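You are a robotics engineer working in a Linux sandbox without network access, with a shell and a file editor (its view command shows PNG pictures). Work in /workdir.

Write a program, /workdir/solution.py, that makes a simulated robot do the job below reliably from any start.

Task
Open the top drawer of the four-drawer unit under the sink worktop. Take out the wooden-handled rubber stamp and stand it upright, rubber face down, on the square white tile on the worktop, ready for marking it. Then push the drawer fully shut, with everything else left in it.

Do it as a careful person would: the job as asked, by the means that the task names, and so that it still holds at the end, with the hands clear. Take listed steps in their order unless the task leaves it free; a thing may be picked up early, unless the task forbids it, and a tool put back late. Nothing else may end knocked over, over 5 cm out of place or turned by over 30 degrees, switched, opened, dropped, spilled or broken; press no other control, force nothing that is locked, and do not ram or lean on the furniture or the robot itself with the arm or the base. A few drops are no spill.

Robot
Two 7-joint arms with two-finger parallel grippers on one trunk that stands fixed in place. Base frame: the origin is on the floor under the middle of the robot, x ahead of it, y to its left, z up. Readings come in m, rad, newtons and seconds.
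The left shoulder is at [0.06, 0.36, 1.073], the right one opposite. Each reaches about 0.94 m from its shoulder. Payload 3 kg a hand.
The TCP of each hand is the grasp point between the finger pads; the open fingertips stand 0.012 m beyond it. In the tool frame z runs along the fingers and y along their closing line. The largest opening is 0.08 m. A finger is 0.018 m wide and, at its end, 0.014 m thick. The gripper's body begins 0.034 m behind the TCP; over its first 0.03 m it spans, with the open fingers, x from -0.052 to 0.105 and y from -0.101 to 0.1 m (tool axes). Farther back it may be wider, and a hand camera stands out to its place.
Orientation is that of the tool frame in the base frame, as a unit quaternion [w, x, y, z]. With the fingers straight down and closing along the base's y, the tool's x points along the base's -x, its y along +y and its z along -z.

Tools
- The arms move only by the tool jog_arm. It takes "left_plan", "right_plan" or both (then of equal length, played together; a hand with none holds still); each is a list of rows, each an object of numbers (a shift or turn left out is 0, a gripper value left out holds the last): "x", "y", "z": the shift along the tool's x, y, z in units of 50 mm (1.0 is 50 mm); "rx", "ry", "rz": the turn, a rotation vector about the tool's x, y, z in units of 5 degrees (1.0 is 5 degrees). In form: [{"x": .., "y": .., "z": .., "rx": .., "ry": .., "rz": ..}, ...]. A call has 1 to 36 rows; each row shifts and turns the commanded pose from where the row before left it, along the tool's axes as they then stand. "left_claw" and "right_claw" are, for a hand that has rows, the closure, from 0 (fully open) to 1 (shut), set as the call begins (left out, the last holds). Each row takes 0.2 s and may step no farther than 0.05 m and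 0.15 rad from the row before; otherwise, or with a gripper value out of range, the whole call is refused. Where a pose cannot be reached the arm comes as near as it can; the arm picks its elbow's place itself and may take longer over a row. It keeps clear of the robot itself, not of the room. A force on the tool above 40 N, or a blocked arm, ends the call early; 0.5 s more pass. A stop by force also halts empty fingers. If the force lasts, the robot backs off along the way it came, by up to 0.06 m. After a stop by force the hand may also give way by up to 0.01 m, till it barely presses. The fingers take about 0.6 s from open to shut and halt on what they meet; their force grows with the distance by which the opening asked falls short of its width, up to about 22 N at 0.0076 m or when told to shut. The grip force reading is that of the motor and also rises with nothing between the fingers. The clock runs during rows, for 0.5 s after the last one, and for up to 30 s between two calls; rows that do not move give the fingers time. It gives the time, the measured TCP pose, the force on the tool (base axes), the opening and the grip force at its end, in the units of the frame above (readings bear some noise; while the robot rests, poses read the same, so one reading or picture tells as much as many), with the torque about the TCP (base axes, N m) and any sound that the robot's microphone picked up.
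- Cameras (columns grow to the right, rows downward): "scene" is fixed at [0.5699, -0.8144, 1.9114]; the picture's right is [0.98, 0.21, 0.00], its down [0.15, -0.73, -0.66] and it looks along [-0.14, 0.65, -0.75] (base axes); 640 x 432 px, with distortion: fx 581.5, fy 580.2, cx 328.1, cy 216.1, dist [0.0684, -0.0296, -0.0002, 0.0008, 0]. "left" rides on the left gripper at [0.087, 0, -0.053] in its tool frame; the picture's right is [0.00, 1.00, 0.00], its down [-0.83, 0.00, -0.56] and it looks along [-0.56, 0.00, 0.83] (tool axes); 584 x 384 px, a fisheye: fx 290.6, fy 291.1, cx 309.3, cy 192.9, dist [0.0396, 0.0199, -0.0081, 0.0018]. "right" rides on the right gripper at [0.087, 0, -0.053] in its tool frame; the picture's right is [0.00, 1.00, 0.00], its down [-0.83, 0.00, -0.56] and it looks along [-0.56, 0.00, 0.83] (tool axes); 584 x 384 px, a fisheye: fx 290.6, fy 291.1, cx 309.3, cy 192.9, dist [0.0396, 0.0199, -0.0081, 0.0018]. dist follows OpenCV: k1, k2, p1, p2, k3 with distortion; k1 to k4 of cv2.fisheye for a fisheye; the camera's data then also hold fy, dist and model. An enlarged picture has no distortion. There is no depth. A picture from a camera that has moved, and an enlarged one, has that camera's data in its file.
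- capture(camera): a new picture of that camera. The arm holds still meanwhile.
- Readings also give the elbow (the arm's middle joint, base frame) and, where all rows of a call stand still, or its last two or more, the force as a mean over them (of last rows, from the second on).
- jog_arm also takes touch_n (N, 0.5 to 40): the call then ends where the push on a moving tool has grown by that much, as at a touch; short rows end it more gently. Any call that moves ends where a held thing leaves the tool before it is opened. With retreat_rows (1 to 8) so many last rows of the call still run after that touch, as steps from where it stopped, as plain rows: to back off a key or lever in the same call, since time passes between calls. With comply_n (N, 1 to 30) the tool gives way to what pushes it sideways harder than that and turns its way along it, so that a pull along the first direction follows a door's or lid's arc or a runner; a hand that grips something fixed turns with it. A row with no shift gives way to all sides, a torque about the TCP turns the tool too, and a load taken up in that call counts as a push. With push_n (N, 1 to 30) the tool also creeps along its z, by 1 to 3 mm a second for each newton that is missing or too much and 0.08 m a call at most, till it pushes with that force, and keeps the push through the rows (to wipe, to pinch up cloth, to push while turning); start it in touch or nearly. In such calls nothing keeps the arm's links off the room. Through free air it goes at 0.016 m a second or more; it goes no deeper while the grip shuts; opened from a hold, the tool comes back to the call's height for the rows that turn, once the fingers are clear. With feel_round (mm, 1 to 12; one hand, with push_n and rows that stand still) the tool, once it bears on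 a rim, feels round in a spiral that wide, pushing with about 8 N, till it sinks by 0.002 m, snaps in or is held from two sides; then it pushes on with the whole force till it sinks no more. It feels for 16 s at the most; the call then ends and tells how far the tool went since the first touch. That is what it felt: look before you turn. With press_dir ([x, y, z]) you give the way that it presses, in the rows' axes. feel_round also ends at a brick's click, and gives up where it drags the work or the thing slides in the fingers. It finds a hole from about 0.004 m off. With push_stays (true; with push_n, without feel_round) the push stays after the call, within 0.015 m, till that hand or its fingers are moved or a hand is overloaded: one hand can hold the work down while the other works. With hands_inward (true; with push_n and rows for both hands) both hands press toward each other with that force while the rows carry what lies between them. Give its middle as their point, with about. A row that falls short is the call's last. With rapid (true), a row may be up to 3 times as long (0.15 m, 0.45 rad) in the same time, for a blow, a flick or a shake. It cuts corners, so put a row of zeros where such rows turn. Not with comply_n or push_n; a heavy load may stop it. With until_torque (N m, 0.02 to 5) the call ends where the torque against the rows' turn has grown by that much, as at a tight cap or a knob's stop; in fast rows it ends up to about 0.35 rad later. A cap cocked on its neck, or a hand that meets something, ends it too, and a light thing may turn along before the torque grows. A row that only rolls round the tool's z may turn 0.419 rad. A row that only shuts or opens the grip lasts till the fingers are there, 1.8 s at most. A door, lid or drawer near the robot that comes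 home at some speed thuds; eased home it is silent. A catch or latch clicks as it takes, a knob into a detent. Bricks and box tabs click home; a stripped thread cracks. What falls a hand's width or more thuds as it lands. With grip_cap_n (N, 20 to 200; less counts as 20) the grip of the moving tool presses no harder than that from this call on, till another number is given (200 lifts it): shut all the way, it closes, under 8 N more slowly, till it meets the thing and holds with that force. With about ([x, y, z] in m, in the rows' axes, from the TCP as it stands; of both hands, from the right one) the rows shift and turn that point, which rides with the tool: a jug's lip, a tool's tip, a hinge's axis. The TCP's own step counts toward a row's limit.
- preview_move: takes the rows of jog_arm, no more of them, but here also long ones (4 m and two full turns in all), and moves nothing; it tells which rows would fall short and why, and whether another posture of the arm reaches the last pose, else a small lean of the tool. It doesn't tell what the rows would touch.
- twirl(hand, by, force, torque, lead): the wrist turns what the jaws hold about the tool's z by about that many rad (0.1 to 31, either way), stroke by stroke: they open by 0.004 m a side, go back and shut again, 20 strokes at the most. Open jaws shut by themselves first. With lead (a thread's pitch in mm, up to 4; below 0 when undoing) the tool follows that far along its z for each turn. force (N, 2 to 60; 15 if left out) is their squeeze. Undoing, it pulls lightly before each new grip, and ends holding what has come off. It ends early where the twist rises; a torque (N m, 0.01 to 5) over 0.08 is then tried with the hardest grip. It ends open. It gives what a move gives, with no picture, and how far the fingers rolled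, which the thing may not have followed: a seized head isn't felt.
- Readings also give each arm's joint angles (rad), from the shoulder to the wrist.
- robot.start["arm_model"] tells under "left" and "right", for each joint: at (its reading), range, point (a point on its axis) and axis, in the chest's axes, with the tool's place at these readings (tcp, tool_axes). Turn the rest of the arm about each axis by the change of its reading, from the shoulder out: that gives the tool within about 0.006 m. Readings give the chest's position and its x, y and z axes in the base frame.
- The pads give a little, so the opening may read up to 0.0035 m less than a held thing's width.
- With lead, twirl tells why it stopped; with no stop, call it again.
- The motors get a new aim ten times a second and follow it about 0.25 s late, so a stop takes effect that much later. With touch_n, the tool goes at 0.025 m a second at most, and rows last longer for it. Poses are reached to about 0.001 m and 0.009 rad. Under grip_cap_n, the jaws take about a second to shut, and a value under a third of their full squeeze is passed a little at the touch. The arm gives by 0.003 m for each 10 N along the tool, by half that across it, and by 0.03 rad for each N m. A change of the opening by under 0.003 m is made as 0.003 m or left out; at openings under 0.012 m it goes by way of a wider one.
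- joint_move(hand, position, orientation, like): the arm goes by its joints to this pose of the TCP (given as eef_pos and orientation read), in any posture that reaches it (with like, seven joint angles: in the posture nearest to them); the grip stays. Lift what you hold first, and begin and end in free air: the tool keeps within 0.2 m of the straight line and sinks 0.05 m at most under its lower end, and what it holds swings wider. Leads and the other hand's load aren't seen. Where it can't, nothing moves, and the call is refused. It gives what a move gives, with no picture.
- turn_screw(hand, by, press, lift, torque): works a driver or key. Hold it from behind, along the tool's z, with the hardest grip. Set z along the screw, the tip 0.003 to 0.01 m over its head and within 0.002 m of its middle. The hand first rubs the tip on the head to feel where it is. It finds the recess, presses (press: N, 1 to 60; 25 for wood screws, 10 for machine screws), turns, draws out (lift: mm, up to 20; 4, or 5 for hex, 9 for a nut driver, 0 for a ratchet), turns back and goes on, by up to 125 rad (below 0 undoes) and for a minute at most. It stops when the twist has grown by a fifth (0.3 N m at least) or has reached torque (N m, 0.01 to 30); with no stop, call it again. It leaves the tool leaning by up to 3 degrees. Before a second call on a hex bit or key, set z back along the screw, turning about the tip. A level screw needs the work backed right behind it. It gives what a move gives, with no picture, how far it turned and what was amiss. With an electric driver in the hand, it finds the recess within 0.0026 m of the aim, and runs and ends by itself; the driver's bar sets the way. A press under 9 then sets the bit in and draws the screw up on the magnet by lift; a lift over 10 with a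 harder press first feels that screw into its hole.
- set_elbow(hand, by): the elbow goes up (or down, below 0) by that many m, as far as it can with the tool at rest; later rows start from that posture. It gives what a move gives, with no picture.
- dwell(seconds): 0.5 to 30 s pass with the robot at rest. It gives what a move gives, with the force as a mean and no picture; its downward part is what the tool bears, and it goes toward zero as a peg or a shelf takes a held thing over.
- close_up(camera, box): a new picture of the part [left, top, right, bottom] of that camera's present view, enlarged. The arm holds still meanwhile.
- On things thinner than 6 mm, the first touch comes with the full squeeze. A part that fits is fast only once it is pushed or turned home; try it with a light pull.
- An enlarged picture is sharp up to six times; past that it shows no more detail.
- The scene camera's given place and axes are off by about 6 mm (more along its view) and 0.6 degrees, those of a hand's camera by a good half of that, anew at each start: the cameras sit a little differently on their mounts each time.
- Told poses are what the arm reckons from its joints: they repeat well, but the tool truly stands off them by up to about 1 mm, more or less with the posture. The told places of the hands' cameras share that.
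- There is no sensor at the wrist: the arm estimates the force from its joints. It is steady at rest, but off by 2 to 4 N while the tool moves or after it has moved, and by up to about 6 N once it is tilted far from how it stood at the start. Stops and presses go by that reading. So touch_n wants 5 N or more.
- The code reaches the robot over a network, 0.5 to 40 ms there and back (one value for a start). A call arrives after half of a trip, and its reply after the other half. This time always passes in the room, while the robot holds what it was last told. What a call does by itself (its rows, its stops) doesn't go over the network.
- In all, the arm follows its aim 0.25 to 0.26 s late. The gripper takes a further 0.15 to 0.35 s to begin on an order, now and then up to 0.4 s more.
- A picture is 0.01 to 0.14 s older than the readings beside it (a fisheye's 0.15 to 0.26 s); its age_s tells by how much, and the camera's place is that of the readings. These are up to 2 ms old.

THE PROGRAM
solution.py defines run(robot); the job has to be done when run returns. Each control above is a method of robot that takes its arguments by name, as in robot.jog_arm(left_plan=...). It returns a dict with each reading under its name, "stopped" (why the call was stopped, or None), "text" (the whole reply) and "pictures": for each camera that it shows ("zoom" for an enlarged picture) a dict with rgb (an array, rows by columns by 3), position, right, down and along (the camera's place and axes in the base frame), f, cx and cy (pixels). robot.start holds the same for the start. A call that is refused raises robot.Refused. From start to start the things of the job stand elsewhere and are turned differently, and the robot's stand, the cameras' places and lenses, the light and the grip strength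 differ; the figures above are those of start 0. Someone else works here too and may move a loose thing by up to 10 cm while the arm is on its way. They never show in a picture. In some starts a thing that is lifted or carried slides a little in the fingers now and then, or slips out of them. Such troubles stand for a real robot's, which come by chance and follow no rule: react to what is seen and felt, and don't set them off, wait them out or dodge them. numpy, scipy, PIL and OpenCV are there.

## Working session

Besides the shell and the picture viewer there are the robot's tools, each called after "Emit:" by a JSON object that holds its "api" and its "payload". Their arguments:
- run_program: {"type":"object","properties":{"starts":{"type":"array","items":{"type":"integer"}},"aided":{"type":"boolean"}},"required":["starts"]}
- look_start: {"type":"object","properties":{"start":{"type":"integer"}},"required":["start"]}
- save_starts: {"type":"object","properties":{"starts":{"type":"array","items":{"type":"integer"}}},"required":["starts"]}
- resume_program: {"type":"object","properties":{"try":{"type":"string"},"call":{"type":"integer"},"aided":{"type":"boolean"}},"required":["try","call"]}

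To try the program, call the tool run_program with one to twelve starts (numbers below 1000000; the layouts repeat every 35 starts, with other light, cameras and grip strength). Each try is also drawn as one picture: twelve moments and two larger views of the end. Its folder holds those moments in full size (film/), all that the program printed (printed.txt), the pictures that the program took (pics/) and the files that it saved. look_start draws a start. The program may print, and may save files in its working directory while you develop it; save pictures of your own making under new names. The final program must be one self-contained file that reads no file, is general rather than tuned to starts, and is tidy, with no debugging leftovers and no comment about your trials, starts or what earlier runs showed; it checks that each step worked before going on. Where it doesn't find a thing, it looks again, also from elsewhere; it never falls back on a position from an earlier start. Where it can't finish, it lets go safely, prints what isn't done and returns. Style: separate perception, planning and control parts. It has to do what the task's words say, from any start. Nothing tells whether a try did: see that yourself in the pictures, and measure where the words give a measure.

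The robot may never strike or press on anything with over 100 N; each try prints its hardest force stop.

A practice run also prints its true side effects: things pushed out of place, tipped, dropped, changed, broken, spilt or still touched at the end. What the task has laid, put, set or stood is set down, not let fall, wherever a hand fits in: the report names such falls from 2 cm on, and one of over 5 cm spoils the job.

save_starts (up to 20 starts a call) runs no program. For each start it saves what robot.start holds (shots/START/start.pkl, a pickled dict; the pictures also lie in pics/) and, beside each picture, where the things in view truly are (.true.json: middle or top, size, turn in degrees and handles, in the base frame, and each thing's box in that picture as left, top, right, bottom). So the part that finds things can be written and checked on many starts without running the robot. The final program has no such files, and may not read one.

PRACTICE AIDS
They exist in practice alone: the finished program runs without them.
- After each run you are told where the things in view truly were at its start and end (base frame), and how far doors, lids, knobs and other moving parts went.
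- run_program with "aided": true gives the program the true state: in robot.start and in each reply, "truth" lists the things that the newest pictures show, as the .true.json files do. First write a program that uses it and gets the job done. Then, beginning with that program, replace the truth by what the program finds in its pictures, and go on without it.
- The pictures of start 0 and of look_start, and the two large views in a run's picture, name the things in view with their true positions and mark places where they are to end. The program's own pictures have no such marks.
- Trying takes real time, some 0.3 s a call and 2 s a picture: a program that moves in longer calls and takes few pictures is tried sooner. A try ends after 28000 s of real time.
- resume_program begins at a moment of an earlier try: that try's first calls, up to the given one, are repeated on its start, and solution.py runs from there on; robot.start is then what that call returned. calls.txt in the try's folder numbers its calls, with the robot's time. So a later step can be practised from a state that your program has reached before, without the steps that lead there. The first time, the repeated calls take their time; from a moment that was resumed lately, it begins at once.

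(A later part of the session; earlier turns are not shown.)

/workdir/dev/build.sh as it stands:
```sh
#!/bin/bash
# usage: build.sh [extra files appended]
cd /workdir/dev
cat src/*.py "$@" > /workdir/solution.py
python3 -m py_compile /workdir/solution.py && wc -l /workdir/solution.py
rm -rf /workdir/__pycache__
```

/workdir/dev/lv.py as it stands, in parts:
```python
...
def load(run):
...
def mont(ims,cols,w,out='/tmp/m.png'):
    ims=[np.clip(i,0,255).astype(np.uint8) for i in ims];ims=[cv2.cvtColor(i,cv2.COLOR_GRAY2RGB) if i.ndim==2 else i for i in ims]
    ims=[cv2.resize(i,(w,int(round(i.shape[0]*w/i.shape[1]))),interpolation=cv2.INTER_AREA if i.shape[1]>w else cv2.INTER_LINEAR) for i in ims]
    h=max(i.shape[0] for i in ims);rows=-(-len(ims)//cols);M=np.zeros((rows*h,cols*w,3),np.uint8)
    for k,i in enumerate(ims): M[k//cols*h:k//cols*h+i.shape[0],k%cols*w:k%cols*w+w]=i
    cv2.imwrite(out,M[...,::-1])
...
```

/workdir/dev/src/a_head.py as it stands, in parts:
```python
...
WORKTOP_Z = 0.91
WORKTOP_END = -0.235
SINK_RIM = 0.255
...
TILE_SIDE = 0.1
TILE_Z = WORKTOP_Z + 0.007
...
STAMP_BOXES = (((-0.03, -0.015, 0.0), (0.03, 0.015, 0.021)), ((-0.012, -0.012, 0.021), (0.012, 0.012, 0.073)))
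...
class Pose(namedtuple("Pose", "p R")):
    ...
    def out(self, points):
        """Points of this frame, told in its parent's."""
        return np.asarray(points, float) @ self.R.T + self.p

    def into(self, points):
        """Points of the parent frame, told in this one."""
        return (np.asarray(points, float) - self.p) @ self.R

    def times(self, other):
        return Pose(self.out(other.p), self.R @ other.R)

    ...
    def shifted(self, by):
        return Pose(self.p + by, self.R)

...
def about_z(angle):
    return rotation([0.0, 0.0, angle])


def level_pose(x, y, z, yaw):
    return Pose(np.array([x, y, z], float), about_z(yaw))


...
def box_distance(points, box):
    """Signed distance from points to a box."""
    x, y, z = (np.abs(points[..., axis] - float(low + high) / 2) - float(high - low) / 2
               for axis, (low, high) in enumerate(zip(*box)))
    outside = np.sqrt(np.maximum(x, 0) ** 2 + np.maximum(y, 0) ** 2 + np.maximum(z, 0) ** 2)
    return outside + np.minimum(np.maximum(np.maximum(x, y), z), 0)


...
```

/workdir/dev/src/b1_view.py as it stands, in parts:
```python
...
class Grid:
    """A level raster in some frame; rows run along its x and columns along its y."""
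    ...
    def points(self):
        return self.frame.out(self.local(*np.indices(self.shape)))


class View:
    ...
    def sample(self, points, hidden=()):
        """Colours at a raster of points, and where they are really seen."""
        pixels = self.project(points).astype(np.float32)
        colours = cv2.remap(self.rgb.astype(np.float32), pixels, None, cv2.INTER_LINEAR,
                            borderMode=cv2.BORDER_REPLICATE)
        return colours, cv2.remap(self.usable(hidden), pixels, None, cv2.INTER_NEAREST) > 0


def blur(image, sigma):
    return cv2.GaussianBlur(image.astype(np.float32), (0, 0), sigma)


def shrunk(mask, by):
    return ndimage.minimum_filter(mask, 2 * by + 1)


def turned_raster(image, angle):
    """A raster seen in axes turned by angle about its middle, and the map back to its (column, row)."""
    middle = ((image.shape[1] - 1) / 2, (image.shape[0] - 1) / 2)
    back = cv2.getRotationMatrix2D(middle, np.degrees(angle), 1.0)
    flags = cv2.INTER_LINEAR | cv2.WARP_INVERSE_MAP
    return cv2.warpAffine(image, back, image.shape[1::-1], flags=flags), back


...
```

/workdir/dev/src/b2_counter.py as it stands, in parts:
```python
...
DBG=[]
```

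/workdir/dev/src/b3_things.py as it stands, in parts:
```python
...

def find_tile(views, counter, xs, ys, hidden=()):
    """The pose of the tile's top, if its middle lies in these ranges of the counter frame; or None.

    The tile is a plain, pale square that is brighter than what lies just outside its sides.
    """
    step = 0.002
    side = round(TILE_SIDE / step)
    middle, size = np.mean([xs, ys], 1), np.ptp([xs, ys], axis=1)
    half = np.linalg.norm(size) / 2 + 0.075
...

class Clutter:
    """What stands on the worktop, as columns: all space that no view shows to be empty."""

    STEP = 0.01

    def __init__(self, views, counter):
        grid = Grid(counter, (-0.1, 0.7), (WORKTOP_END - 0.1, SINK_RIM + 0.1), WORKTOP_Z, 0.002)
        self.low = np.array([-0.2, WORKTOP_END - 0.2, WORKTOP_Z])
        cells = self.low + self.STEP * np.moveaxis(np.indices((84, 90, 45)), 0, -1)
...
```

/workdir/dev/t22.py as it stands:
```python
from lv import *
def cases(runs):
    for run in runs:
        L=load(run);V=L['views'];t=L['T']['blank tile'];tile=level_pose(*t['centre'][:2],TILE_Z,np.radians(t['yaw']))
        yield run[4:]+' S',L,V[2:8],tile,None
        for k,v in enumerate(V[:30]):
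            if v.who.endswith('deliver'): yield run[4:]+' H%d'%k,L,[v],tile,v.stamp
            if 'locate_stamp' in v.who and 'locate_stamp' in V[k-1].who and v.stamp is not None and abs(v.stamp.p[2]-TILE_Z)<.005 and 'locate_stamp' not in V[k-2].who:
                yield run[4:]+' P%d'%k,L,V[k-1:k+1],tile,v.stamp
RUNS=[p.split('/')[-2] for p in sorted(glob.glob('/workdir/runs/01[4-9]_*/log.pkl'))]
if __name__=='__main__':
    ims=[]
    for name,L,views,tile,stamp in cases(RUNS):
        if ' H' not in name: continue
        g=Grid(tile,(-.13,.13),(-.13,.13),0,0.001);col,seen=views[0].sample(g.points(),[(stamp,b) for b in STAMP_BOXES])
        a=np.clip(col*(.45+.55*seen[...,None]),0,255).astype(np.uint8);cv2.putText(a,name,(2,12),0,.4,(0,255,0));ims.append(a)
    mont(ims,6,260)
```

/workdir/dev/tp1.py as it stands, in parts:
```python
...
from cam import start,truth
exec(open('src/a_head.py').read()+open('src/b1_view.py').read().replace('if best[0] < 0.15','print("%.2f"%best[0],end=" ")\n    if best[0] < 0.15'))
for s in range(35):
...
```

```bash
cd /workdir/dev; python3 - <<'E'
s=open('src/b3_things.py').read()
a=s.index('def find_tile('); b=s.index('class Clutter')
s=s[:a]+'''def tile_clues(views, grid, hidden):
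    """Layers over the worktop: the brightness slope's direction (two), plainness, and what is seen at all."""
    local = grid.local(*np.indices(grid.shape))
    on_top = (local[..., 0] > 0.008) & (local[..., 1] > WORKTOP_END + 0.008) & (local[..., 1] < SINK_RIM)
    finer = grid.frame.out(grid.local(*np.indices(2 * np.array(grid.shape)) / 2 - 0.25))
    layers, weight = np.zeros((*grid.shape, 3), np.float32), np.zeros((*grid.shape, 1), np.float32)
    for view in views:
        colours, seen = view.sample(finer, hidden)
        colours = cv2.resize(colours, grid.shape[::-1], interpolation=cv2.INTER_AREA)
        seen = (shrunk(seen, 3)[::2, ::2] & on_top & (colours.min(2) < 252))[..., None]
        slope = np.dstack(np.gradient(blur(np.log(colours.mean(2) + 10), 0.5)))
        slope -= blur(np.clip(slope, -0.03, 0.03), 3)
        steepness = np.linalg.norm(slope, axis=2)
        plain = (steepness < 0.025) & (colours.min(2) > 0.45 * colours.max(2)) & (colours.max(2) > 50)
        layers += np.dstack([slope / (steepness[..., None] + 0.02), plain]) * seen
        weight += seen
    return np.dstack([layers / np.maximum(weight, 1), weight > 0]).astype(np.float32)


def find_tile(views, counter, expected=None, hidden=()):
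    """The pose of the tile's top; or None. Less proof is asked where it is expected.

    The tile is a plain, pale square that is brighter than what lies just outside its sides.
    """
    grid = Grid(counter, (-0.12, 0.62), (-0.37, 0.37), TILE_Z, 0.002)
    side = round(TILE_SIDE / grid.step)
    clues = tile_clues(views, grid, hidden)
    local = grid.local(*np.indices(grid.shape))
    belief = (box_distance(local, TILE_PLACES) <= 0).astype(np.float32)
    if expected is not None:
        belief *= 1 + 0.6 * (np.linalg.norm(local - counter.into(expected.p), axis=2) < 0.008)
    best = (0.38, None)
    for yaw in np.radians(np.arange(0, 90, 2.0)):
        turned, back = turned_raster(clues, yaw)
        slopes, plain, seen = turned[..., :2] @ about_z(yaw)[:2, :2], turned[..., 2], turned[..., 3]
        inner = (side - 9, side - 9)
        score = turned_raster(belief, yaw)[0] * (cv2.blur(plain, inner) + 0.05) / (cv2.blur(seen, inner) + 0.05)
        for axis, along in enumerate(((side - 3, 1), (1, side - 3))):
            share, rise = cv2.blur(seen, along), cv2.blur(slopes[..., axis], along)
            for sign in (1, -1):
                edge = np.maximum(sign * rise + 0.04 * (1 - share), 0) / (0.4 + 0.6 * share) + 0.02
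                edge = 0.9 * ndimage.maximum_filter1d(edge, 3, axis) + 0.1 * edge
                score *= np.roll(edge, sign * side // 2, axis) ** 0.25
        row, column = np.unravel_index(score.argmax(), score.shape)
        if score[row, column] > best[0]:
            middle = grid.local(*(back @ [column, row, 1])[::-1])
            best = (score[row, column], counter.times(level_pose(*middle, yaw)))
    DBG.append(best[0])
    return best[1]


'''+s[b:]
open('src/b3_things.py','w').write(s)
s=open('src/a_head.py').read()
import re
s=re.sub(r'TILE_RANGES = .*\n','TILE_PLACES = ((0.02, WORKTOP_END + 0.02, 0.9), (0.5, SINK_RIM - 0.02, 1.0))     # where its middle can be\n',s)
open('src/a_head.py','w').write(s)
E
./build.sh
cat > t25.py <<'E'
from t22 import *
from collections import defaultdict
R=defaultdict(list)
for name,L,views,tile,stamp in cases(RUNS[int(sys.argv[1])::2]):
    hid=[] if stamp is None else [(stamp,b) for b in STAMP_BOXES];o=[]
    for exp in ([None] if stamp is None else [tile,tile.shifted([0.04,0.03,0])]):
        r=find_tile(views,L['counter'],exp,hid);o.append('None' if r is None else '%.0f(%.2f)'%(1000*np.linalg.norm(r.p-tile.p),DBG[-1]))
    R[name.split()[1][0]].append(name.split()[0][5:]+':'+'/'.join(o))
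for k in R: print(k,*R[k])
E
cat > t26.py <<'E'
from t22 import *
ims=[];b=[]
for run in sys.argv[1:]:
    L=load(run);V=L['views'][2:8];c=L['counter'];cl=Clutter(V,c)
    g=Grid(c,(-0.02,0.64),(-0.26,0.28),WORKTOP_Z,0.002);col,seen=V[1].sample(g.points());a=np.clip(col*(.4+.6*seen[...,None]),0,255).astype(np.uint8);cv2.putText(a,run,(2,12),0,.4,(0,255,0));ims.append(a)
    loc=g.local(*np.indices(g.shape));ix=np.round((loc[...,:2]-cl.low[:2])/cl.STEP).astype(int);h=cl.height[ix[...,0],ix[...,1]]
    m=cv2.applyColorMap(np.clip(h/0.3*255,0,255).astype(np.uint8),cv2.COLORMAP_TURBO)[...,::-1].copy()
    for x,y,r in((.318,-.163,.037),(.478,.117,.04),(.518,-.145,.055),(.118,.157,.05)): cv2.circle(m,(int((y+.26)/.002),int((x+.02)/.002)),int(r/.002),(255,255,255),1)
    b.append(m)
mont(ims+b,len(ims),250)
E
export OMP_NUM_THREADS=1; (python3 t25.py 0 > /tmp/a.txt &  python3 t25.py 1 > /tmp/b.txt; wait); cat /tmp/a.txt /tmp/b.txt; python3 t26.py 014_start{2,5,6} 015_start{12,16,18}
```

```text
1621 /workdir/solution.py
S 0:1(0.74) 2:3(0.72) 4:2(0.78) 6:4(0.69) 0:1(0.74) 11:2(0.79) 14:2(0.76) 16:2(0.64) 18:1(0.78)
H 2:2(0.57)/None 4:1(0.82)/1(0.51) 6:2(0.61)/2(0.38) 0:1(0.68)/1(0.43) 11:2(0.73)/2(0.46) 14:2(0.69)/2(0.43) 16:None/None 18:2(0.60)/None
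P 2:2(0.86)/2(0.54) 2:2(0.83)/2(0.52) 4:1(0.76)/1(0.48) 4:1(0.78)/1(0.49) 6:2(1.02)/2(0.64) 6:1(1.02)/1(0.64) 0:1(0.93)/1(0.58) 0:1(0.96)/1(0.60) 11:2(0.96)/2(0.60) 11:2(0.93)/2(0.58) 14:2(1.06)/2(0.66) 14:2(1.06)/2(0.66) 16:2(0.98)/2(0.62) 16:2(0.99)/2(0.62) 18:2(0.99)/2(0.62) 18:2(1.01)/2(0.63)
S 13:3(0.74) 3:1(0.44) 5:1(0.71) 8:1(0.76) 10:1(0.77) 12:0(0.76) 15:1(0.70) 17:3(0.64) 7:1(0.74)
H 13:1(0.81)/1(0.50) 3:6(0.39)/None 5:1(0.82)/1(0.51) 8:2(1.08)/2(0.68) 10:1(0.79)/1(0.49) 12:0(0.78)/0(0.49) 15:3(0.54)/None 17:1(0.55)/None 7:2(0.67)/2(0.42)
P 13:3(0.89)/3(0.55) 13:1(0.84)/1(0.52) 3:1(0.45)/None 3:1(0.47)/None 5:1(1.11)/1(0.69) 5:1(0.98)/1(0.61) 8:1(1.11)/1(0.69) 8:1(1.10)/1(0.69) 10:1(0.78)/1(0.49) 10:1(1.00)/1(0.62) 12:2(0.98)/2(0.61) 12:2(0.96)/2(0.60) 15:2(0.85)/2(0.53) 15:2(0.83)/2(0.52) 17:2(0.70)/2(0.44) 17:2(0.68)/2(0.43) 7:1(0.91)/1(0.57) 7:1(0.94)/1(0.59)Traceback (most recent call last):
  File "/workdir/dev/t26.py", line 6, in <module>
    loc=g.local(*np.indices(g.shape));ix=np.round((loc[...,:2]-cl.low[:2])/cl.STEP).astype(int);h=cl.height[ix[...,0],ix[...,1]]
                                                                                                  ~~~~~~~~~^^^^^^^^^^^^^^^^^^^^^
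IndexError: index 84 is out of bounds for axis 0 with size 84
```

View /tmp/m.png

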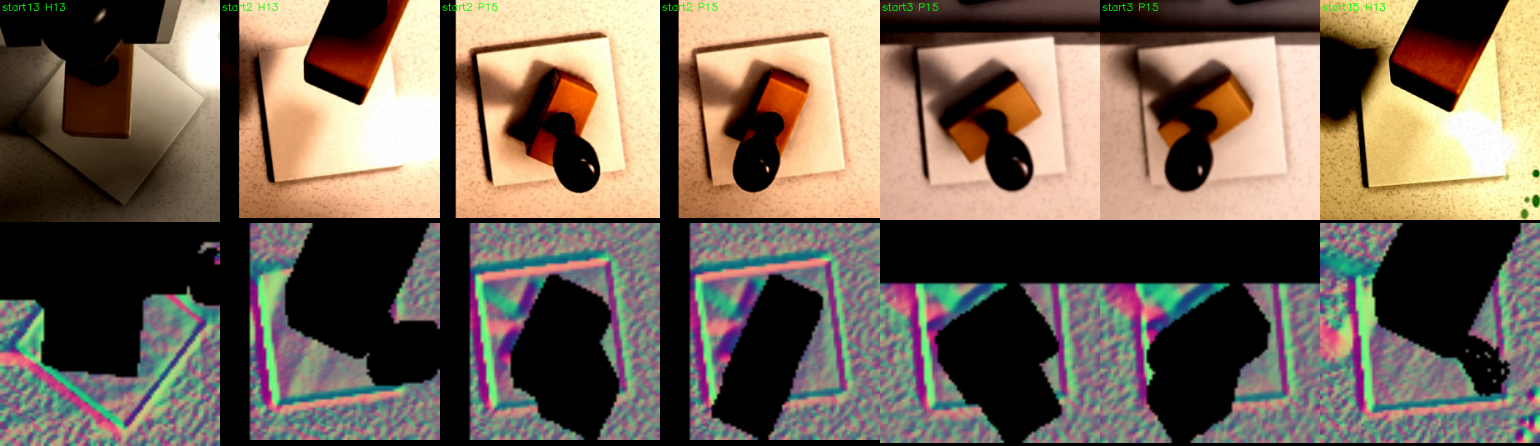

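```bash
cd /workdir/dev; python3 - <<'E'
s=open('src/b3_things.py').read()
a='''    local = grid.local(*np.indices(grid.shape))
    on_top = (local[..., 0] > 0.008) & (local[..., 1] > WORKTOP_END + 0.008) & (local[..., 1] < SINK_RIM)
'''
assert a in s
s=s.replace(a,'''    local = grid.local(*np.indices(grid.shape))
    brink = local[..., :2] < [0.008, WORKTOP_END + 0.008]
''')
a='''        seen = (shrunk(seen, 3)[::2, ::2] & on_top & (colours.min(2) < 252))[..., None]
'''
assert a in s
s=s.replace(a,'''        seen = (shrunk(seen, 3)[::2, ::2] & (colours.min(2) < 252) & (local[..., 1] < SINK_RIM))[..., None]
''')
a='''    return np.dstack([layers / np.maximum(weight, 1), weight > 0]).astype(np.float32)
'''
assert a in s
s=s.replace(a,'''    layers /= np.maximum(weight, 1)
    # The worktop's own edges are weak proof of a side, whatever the pictures show there.
    layers = np.where(brink.any(2, keepdims=True), np.dstack([0.25 * brink, np.ones(grid.shape)]), layers)
    return np.dstack([layers * (weight > 0), weight > 0]).astype(np.float32)
''')
open('src/b3_things.py','w').write(s)
E
./build.sh; sed -i 's/(-0.02,0.64)/(-0.02,0.63)/' t26.py
export OMP_NUM_THREADS=1; (python3 t25.py 0 > /tmp/a.txt &  python3 t25.py 1 > /tmp/b.txt; wait); cat /tmp/a.txt /tmp/b.txt | grep -v ^P; grep ^P /tmp/b.txt | cut -c1-120;  python3 t26.py 014_start{2,5,6} 015_start{12,16,18}
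```

```text
1624 /workdir/solution.py
S 0:1(0.73) 2:3(0.72) 4:2(0.78) 6:4(0.69) 0:1(0.73) 11:2(0.79) 14:2(0.76) 16:2(0.64) 18:1(0.78)
H 2:2(0.57)/None 4:1(0.82)/1(0.51) 6:2(0.61)/2(0.38) 0:1(0.68)/1(0.43) 11:2(0.73)/2(0.46) 14:2(0.69)/2(0.43) 16:None/None 18:2(0.60)/None
S 13:3(0.74) 3:1(0.52) 5:1(0.71) 8:1(0.76) 10:1(0.77) 12:0(0.76) 15:1(0.70) 17:3(0.64) 7:1(0.74)
H 13:1(0.81)/1(0.50) 3:6(0.47)/None 5:1(0.82)/1(0.51) 8:2(1.08)/2(0.68) 10:1(0.79)/1(0.49) 12:0(0.78)/0(0.49) 15:3(0.54)/None 17:1(0.55)/None 7:2(0.67)/2(0.42)
P 13:3(0.89)/3(0.55) 13:1(0.84)/1(0.52) 3:3(0.56)/None 3:3(0.57)/None 5:1(1.11)/1(0.69) 5:1(0.98)/1(0.61) 8:1(1.11)/1(0.
```

View /tmp/m.png

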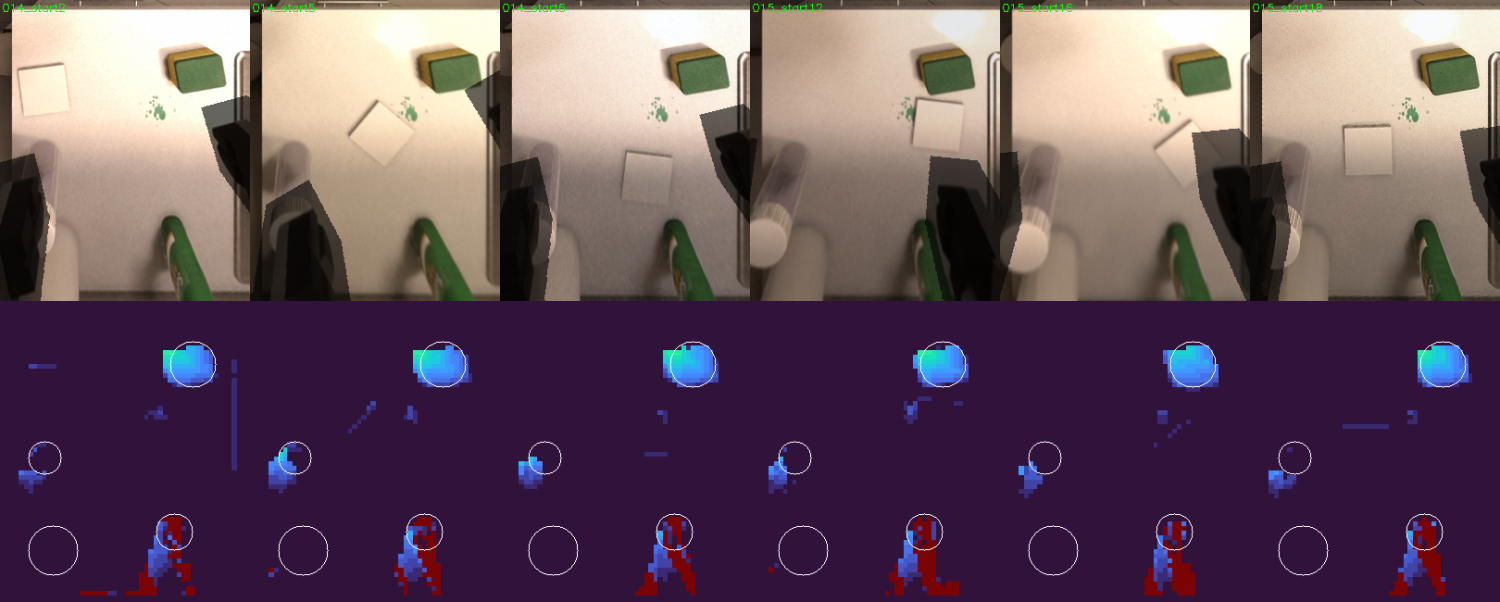

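```bash
cd /workdir/dev && wc -l src/*.py && cat build.sh
```

```text
  184 src/a_head.py
  148 src/b1_view.py
   59 src/b2_counter.py
  111 src/b3_things.py
  175 src/b4_stamp.py
  305 src/c1_arm.py
  138 src/c2_drawer.py
  126 src/d1_driver.py
  378 src/d2_job.py
 1624 total
#!/bin/bash
# usage: build.sh [extra files appended]
cd /workdir/dev
cat src/*.py "$@" > /workdir/solution.py
python3 -m py_compile /workdir/solution.py && wc -l /workdir/solution.py
rm -rf /workdir/__pycache__
```

```bash
cd /workdir/dev && cat src/a_head.py src/b1_view.py src/b2_counter.py
```

```text
"""Take the rubber stamp from the top drawer, stand it on the tile and shut the drawer.

Perception finds the counter, the tile, the stamp and the clutter in the hand cameras'
pictures. Planning picks arms, grips and paths that are in reach and clear of the room.
Control plays them and checks every step. Lengths are in m and angles in rad.
"""
import itertools
from collections import namedtuple

import cv2
import numpy as np
from scipy import ndimage, optimize
from scipy.spatial.transform import Rotation

HANDS = ("right", "left")
UP = np.array([0.0, 0.0, 1.0])

# Sizes of the furniture, in the counter frame: its origin is on the floor under the middle
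# of the shut top drawer's handle, x runs into the counter and y to the left along it.
# A box is (lower corner, upper corner).
WORKTOP_Z = 0.91
WORKTOP_END = -0.235
SINK_RIM = 0.255
BAR_Z, BAR_RADIUS, BAR_HALF = 0.805, 0.006, 0.1
DRAWER_FLOOR, DRAWER_HALF, DRAWER_FRONT = 0.767, 0.167, 0.07
WORKTOP = ((0.0, WORKTOP_END, 0.88), (0.63, 1.6, WORKTOP_Z))
FITTINGS = (
    WORKTOP,
    ((0.04, WORKTOP_END, 0.0), (0.63, 1.6, 0.735)),     # carcass under the top drawer
    ((0.04, 0.21, 0.0), (0.63, 1.6, 0.88)),             # cupboard beside it
    ((0.04, WORKTOP_END, 0.0), (0.63, -0.21, 0.88)),    # end panel
    ((-0.01, -0.1, 0.2), (0.04, 0.1, 0.668)),           # handles of the lower drawers
    ((0.62, -2.0, 0.0), (0.8, 2.0, 2.5)),               # wall
    ((0.37, -0.15, 1.36), (0.63, 1.6, 1.7)),            # shelf
    ((0.3, 0.35, 0.9), (0.63, 0.7, 1.3)),               # tap
)
DRAWER_PANEL = ((0.04, -0.21, 0.73), (0.058, 0.21, 0.872))
DRAWER_HANDLE = ((-BAR_RADIUS, -BAR_HALF, BAR_Z - BAR_RADIUS), (0.04, BAR_HALF, BAR_Z + BAR_RADIUS))
DRAWER_BODY = (
    DRAWER_PANEL,
    ((0.058, -0.18, 0.755), (DRAWER_FRONT, 0.18, 0.845)),
    ((0.058, DRAWER_HALF, 0.755), (0.55, 0.18, 0.845)),
    ((0.058, -0.18, 0.755), (0.55, -DRAWER_HALF, 0.845)),
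)
DRAWER_BOTTOM = ((0.058, -0.18, 0.7), (0.55, 0.18, DRAWER_FLOOR))

TILE_SIDE = 0.1
TILE_Z = WORKTOP_Z + 0.007
TILE_PLACES = ((0.02, WORKTOP_END + 0.02, 0.9), (0.5, SINK_RIM - 0.02, 1.0))     # where its middle can be

# The stamp's frame has its origin in the middle of the rubber face, x along the block's
# long side and z up the handle.
STAMP_RUBBER = ((-0.0285, -0.0135, 0.0), (0.0285, 0.0135, 0.003))
STAMP_BLOCK = ((-0.03, -0.015, 0.003), (0.03, 0.015, 0.021))
STAMP_LABEL = ((-0.029, -0.015, 0.004), (0.029, -0.015, 0.02))
STAMP_NECK = ((0.021, 0.0085), (0.036, 0.0066))     # height, radius
STAMP_KNOB = ((0.038, 0.007), (0.05, 0.011), (0.056, 0.0126), (0.061, 0.0132), (0.066, 0.0127),
              (0.07, 0.0113), (0.073, 0.0085), (0.074, 0.005))
STAMP_BOXES = (((-0.03, -0.015, 0.0), (0.03, 0.015, 0.021)), ((-0.012, -0.012, 0.021), (0.012, 0.012, 0.073)))
KNOB_HEIGHT, KNOB_RADIUS = 0.061, 0.0132

# The robot: its platform and mast in the base frame, a hand in its tool frame.
ROBOT_BODY = (((-0.25, -0.5, 0.7), (0.17, 0.5, 0.74)), ((-0.25, -0.05, 0.74), (-0.14, 0.05, 1.9)))
PALM = ((-0.026, -0.102, -0.112), (0.026, 0.102, -0.034))
HAND_BODY = (
    PALM,
    ((-0.054, -0.018, -0.083), (-0.026, 0.018, -0.044)),
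    ((0.026, -0.007, -0.1), (0.08, 0.007, -0.068)),       # camera stalk
    ((0.076, -0.015, -0.085), (0.112, 0.015, -0.049)),    # camera
    ((-0.036, -0.093, -0.153), (0.036, -0.03, -0.112)),
)
# A finger from tip to root: how far out from the pad's face, and from where to where along z.
FINGER = ((0.0, 0.014, -0.006, 0.012), (0.006, 0.021, -0.016, -0.006), (0.01, 0.028, -0.034, -0.016))
PAD_AHEAD = 0.003       # the pads' middle, beyond the TCP
MAX_GAP = 0.08


class Failure(Exception):
    """A step did not work."""


# ======================================================================================
# Geometry
# ======================================================================================

class Pose(namedtuple("Pose", "p R")):
    """A frame: its origin and its axes (as columns)."""

    def out(self, points):
        """Points of this frame, told in its parent's."""
        return np.asarray(points, float) @ self.R.T + self.p

    def into(self, points):
        """Points of the parent frame, told in this one."""
        return (np.asarray(points, float) - self.p) @ self.R

    def times(self, other):
        return Pose(self.out(other.p), self.R @ other.R)

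    def inverse(self):
        return Pose(-self.p @ self.R, self.R.T)

    def shifted(self, by):
        return Pose(self.p + by, self.R)

    def toward(self, other, share):
        turn = rotation_vector(self.R.T @ other.R)
        return Pose(self.p + share * (other.p - self.p), self.R @ rotation(share * turn))

    def apart(self, other):
        """Distance and angle to another pose."""
        return (np.linalg.norm(other.p - self.p),
                np.linalg.norm(rotation_vector(self.R.T @ other.R)))


def rotation(vector):
    return Rotation.from_rotvec(vector).as_matrix()


def rotation_vector(matrix):
    return Rotation.from_matrix(matrix).as_rotvec()


def about_z(angle):
    return rotation([0.0, 0.0, angle])


def level_pose(x, y, z, yaw):
    return Pose(np.array([x, y, z], float), about_z(yaw))


def heading(vector):
    return np.arctan2(vector[1], vector[0])


def other_hand(hand):
    return HANDS[1 - HANDS.index(hand)]


def fingers_down(yaw=0.0, lean=0.0, cant=0.0):
    """Tool axes with the fingers down. A positive lean swings them away from the camera; a cant lifts one."""
    return about_z(yaw) @ rotation([cant, 0.0, 0.0]) @ rotation([0.0, -lean, 0.0]) @ np.diag([-1.0, 1.0, -1.0])


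def box_corners(box, grow=0.0):
    low, high = np.array(box[0]) - grow, np.array(box[1]) + grow
    return np.array(list(itertools.product(*zip(low, high))))


def box_surface(box, spacing, edges_only=False):
    """A lattice of points on a box's faces, or on its edges."""
    axes = [np.linspace(a, b, int(np.ceil((b - a) / spacing)) + 1) for a, b in zip(*box)]
    points = np.stack(np.meshgrid(*axes), -1).reshape(-1, 3)
    return points[(np.isclose(points, box[0]) | np.isclose(points, box[1])).sum(1) > edges_only]


def box_distance(points, box):
    """Signed distance from points to a box."""
    x, y, z = (np.abs(points[..., axis] - float(low + high) / 2) - float(high - low) / 2
               for axis, (low, high) in enumerate(zip(*box)))
    outside = np.sqrt(np.maximum(x, 0) ** 2 + np.maximum(y, 0) ** 2 + np.maximum(z, 0) ** 2)
    return outside + np.minimum(np.maximum(np.maximum(x, y), z), 0)


def lathed(profile):
    """Points on rings round the z axis, from pairs of height and radius."""
    angles = np.radians(20) * np.arange(18)
    return np.array([[radius * np.cos(a), radius * np.sin(a), z] for z, radius in profile for a in angles])


def slid_out(box, opening):
    """A box of the drawer, with the drawer open by so much."""
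    return tuple((x - opening, y, z) for x, y, z in box)


def finger_boxes(gap):
    """Boxes that cover the two fingers, in the tool frame."""
    boxes = []
    for (near, far, back, front), side in itertools.product(FINGER, (1, -1)):
        low, high = sorted((side * (gap / 2 + near), side * (gap / 2 + far)))
        boxes.append(((-0.01, low, back), (0.01, high, front)))
    return boxes


# ======================================================================================
# Perception
# ======================================================================================

class Grid:
    """A level raster in some frame; rows run along its x and columns along its y."""

    def __init__(self, frame, xs, ys, z, step):
        self.frame, self.z, self.step = frame, z, step
        self.x, self.y = np.arange(*xs, step), np.arange(*ys, step)
        self.shape = (len(self.x), len(self.y))

    def local(self, rows, columns):
        rows, columns = np.broadcast_arrays(rows, columns)
        return np.stack([self.x[0] + rows * self.step, self.y[0] + columns * self.step,
                         np.full(rows.shape, self.z)], -1)

    def points(self):
        return self.frame.out(self.local(*np.indices(self.shape)))


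class View:
    """One picture of a hand's camera, with the geometry of its rays.

    mount is the correction to the told camera pose (a shift and a rotation vector in the
    camera's axes). It is shared by all views of that camera.
    """

    def __init__(self, picture, tool, gap, mount):
        self.rgb = np.asarray(picture["rgb"])
        u, _, vt = np.linalg.svd(np.array([picture[k] for k in ("right", "down", "along")], float).T)
        self.told = Pose(np.array(picture["position"], float), u @ vt)
        self.focal = np.array([picture["f"], picture.get("fy", picture["f"])], float)
        self.centre = np.array([picture["cx"], picture["cy"]], float)
        self.fisheye = np.array(picture["dist"], float) if picture.get("model") == "fisheye" else None
        self.tool, self.gap, self.mount = tool, gap, mount
        self.size = np.array(self.rgb.shape[1::-1])

    def camera(self, mount=None):
        mount = self.mount if mount is None else mount
        return self.told.times(Pose(mount[:3], rotation(mount[3:])))

    def _stretch(self, angle):
        return np.polyval([*self.fisheye[::-1], 1.0], angle * angle)

    def project(self, points):
        return self.project_own(self.camera().into(points))

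    def project_own(self, local):
        """Pixels of points given in the camera's own axes."""
        if self.fisheye is None:
            flat = local[..., :2] / np.maximum(local[..., 2:], 1e-3)
        else:
            radius = np.maximum(np.linalg.norm(local[..., :2], axis=-1, keepdims=True), 1e-9)
            angle = np.arctan2(radius, local[..., 2:])
            flat = local[..., :2] / radius * angle * self._stretch(angle)
        return flat * self.focal + self.centre

    def own_rays(self, pixels):
        flat = (np.asarray(pixels, float) - self.centre) / self.focal
        if self.fisheye is None:
            rays = np.concatenate([flat, np.ones_like(flat[..., :1])], -1)
            return rays / np.linalg.norm(rays, axis=-1, keepdims=True)
        angle = radius = np.maximum(np.linalg.norm(flat, axis=-1, keepdims=True), 1e-9)
        for _ in range(8):
            angle = radius / self._stretch(angle)
        return np.concatenate([flat / radius * np.sin(angle), np.cos(angle)], -1)

    def at_height(self, pixels, z, mount=None):
        """Where the rays of these pixels meet a level plane."""
        camera = self.camera(mount)
        rays = self.own_rays(pixels) @ camera.R.T
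        return camera.p + rays * (z - camera.p[2]) / np.minimum(rays[..., 2:], -1e-3)

    def usable(self, hidden=()):
        """Mask of the pixels not covered by the hand itself or by the (frame, box) pairs given."""
        mask = np.ones(self.rgb.shape[:2], np.uint8)
        own = [(self.tool, box) for box in (PALM, *finger_boxes(self.gap))]
        for frame, box in [*own, *hidden]:
            grown = (np.array(box[0]) - 0.003, np.array(box[1]) + 0.003)
            local = self.camera().into(frame.out(box_surface(grown, 0.03)))
            local = local[local[:, 2] > 0.01]
            if len(local) < 3:
                continue
            pixels = np.clip(self.project_own(local), -2e4, 2e4)
            cv2.fillConvexPoly(mask, cv2.convexHull(pixels.astype(np.int32)), 0)
        if self.fisheye is not None:
            rows, columns = np.indices(mask.shape)
            mask[np.hypot(columns - self.centre[0], rows - self.centre[1]) > 1.08 * self.focal[0]] = 0
        return mask

    def sample(self, points, hidden=()):
        """Colours at a raster of points, and where they are really seen."""
        pixels = self.project(points).astype(np.float32)
        colours = cv2.remap(self.rgb.astype(np.float32), pixels, None, cv2.INTER_LINEAR,
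                            borderMode=cv2.BORDER_REPLICATE)
        return colours, cv2.remap(self.usable(hidden), pixels, None, cv2.INTER_NEAREST) > 0


def blur(image, sigma):
    return cv2.GaussianBlur(image.astype(np.float32), (0, 0), sigma)


def shrunk(mask, by):
    return ndimage.minimum_filter(mask, 2 * by + 1)


def turned_raster(image, angle):
    """A raster seen in axes turned by angle about its middle, and the map back to its (column, row)."""
    middle = ((image.shape[1] - 1) / 2, (image.shape[0] - 1) / 2)
    back = cv2.getRotationMatrix2D(middle, np.degrees(angle), 1.0)
    flags = cv2.INTER_LINEAR | cv2.WARP_INVERSE_MAP
    return cv2.warpAffine(image, back, image.shape[1::-1], flags=flags), back


def edge_from(slope, length, before):
    """How well an edge begins at each cell and runs on along the row for so many cells."""
    ahead = cv2.blur(slope, (length, 1), anchor=(0, 0), borderType=cv2.BORDER_CONSTANT)
    behind = cv2.blur(slope, (before, 1), anchor=(before - 1, 0), borderType=cv2.BORDER_CONSTANT)
    return np.maximum(ahead - np.maximum(behind, 0), 0)


def find_counter(views):
    """The counter frame, roughly, from the bright worktop's front right corner; or None."""
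    grid = Grid(level_pose(0, 0, 0, 0), (0.0, 1.4), (-0.7, 0.7), WORKTOP_Z, 0.004)
    slopes, weight = np.zeros((2, *grid.shape), np.float32), np.zeros(grid.shape, np.float32)
    for view in views:
        colours, seen = view.sample(grid.points())
        grey = blur((colours.mean(2) / 255) ** 2, 1.5)
        seen = shrunk(seen, 3)
        slopes += np.gradient(grey) * seen
        weight += seen
    slopes /= np.maximum(weight, 1)
    best = (0.0, None)
    for yaw in np.radians(np.arange(-75, 76, 1.5)):
        c, s = np.cos(yaw), np.sin(yaw)
        inward, back = turned_raster(np.clip((c * slopes[0] + s * slopes[1]) / 0.1, -1, 1), yaw)
        leftward, _ = turned_raster(np.clip((c * slopes[1] - s * slopes[0]) / 0.1, -1, 1), yaw)
        score = edge_from(inward, 110, 40) * edge_from(leftward.T, 70, 40).T
        row, column = np.unravel_index(score.argmax(), score.shape)
        if score[row, column] > best[0]:
            corner = grid.local(*(back @ [column, row, 1])[::-1])
            best = (score[row, column], level_pose(*corner[:2], 0.0, yaw))
    if best[0] < 0.15:
        return None
    return best[1].times(level_pose(0, -WORKTOP_END, 0, 0))


def peak_at(profiles):
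    """Where each row peaks, to a fraction of a cell, and how high."""
    rows = np.arange(len(profiles))
    index = profiles[:, 1:-1].argmax(1) + 1
    before, top, after = (profiles[rows, index + k] for k in (-1, 0, 1))
    return index + np.clip((after - before) / np.maximum(2 * (2 * top - before - after), 1e-6), -1, 1), top


def edge_pixels(view, first, last, outward, reach):
    """Pixels where the brightness drops most, going outward across a line between two points."""
    line = np.linspace(first, last, int(np.linalg.norm(last - first) / 0.002))
    offsets = np.arange(-reach, reach, 0.0005)
    colours, seen = view.sample(line[:, None] + offsets[:, None] * outward)
    grey = ndimage.gaussian_filter(colours.mean(2), (1.5, 2.0))
    index, drop = peak_at(-np.gradient(grey, axis=1))
    found = line + np.interp(index, np.arange(len(offsets)), offsets)[:, None] * outward
    return view.project(found[seen.all(1) & (drop > 2.5)][::4])


def refine_counter(views, counter):
    """Fit the counter frame and the cameras' mounts to the worktop's front and right edges.

    The mounts are changed in place. Tells the frame, or None if the edges do not fit.
    """
    mounts = list({id(view.mount): view.mount for view in views}.values())
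    spread = np.tile([0.004] * 3 + [0.006] * 3, len(mounts))
    corner = np.array([0.0, WORKTOP_END, WORKTOP_Z])
    edges = ((0, corner + [0.0, 0.015, 0.0], corner + [0.0, 0.8, 0.0]),
             (1, corner + [0.015, 0.0, 0.0], corner + [0.45, 0.0, 0.0]))

    def apply(values):
        for mount, part in zip(mounts, values[3:].reshape(-1, 6)):
            mount[:] = part
        return level_pose(values[0], values[1], 0.0, values[2])

    def offsets(values, found):
        frame = apply(values)
        return [frame.into(view.at_height(pixels, WORKTOP_Z))[:, axis] - corner[axis]
                for view, axis, pixels in found]

    def residuals(values, found, scale):
        damped = [scale * np.arcsinh(np.tanh(part / scale / 2) * 2) / (0.0006 * np.sqrt(len(part) / 2))
                  for part in offsets(values, found)]
        return np.concatenate([*damped, values[3:] / spread])

    values = np.r_[counter.p[:2], heading(counter.R[:, 0]), np.concatenate(mounts)]
    for reach, scale in ((0.04, 0.02), (0.015, 0.004), (0.005, 0.0012)):
        frame = apply(values)
        found = [(view, axis, edge_pixels(view, *frame.out([first, last]), -frame.R[:, axis], reach))
                 for view in views for axis, first, last in edges]
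        found = [entry for entry in found if len(entry[2]) >= 8]
        if len({entry[1] for entry in found}) < 2:
            return None
        values = optimize.least_squares(residuals, values, args=(found, scale), x_scale=0.005, max_nfev=12).x
    fitting = [np.mean(np.abs(part) < 0.002) > 0.6 for part in offsets(values, found)]
    DBG.append([np.median(np.abs(part))*1000 for part in offsets(values, found)])
    return apply(values) if sum(fitting) >= 1.5 * len(views) else None

DBG=[]
```

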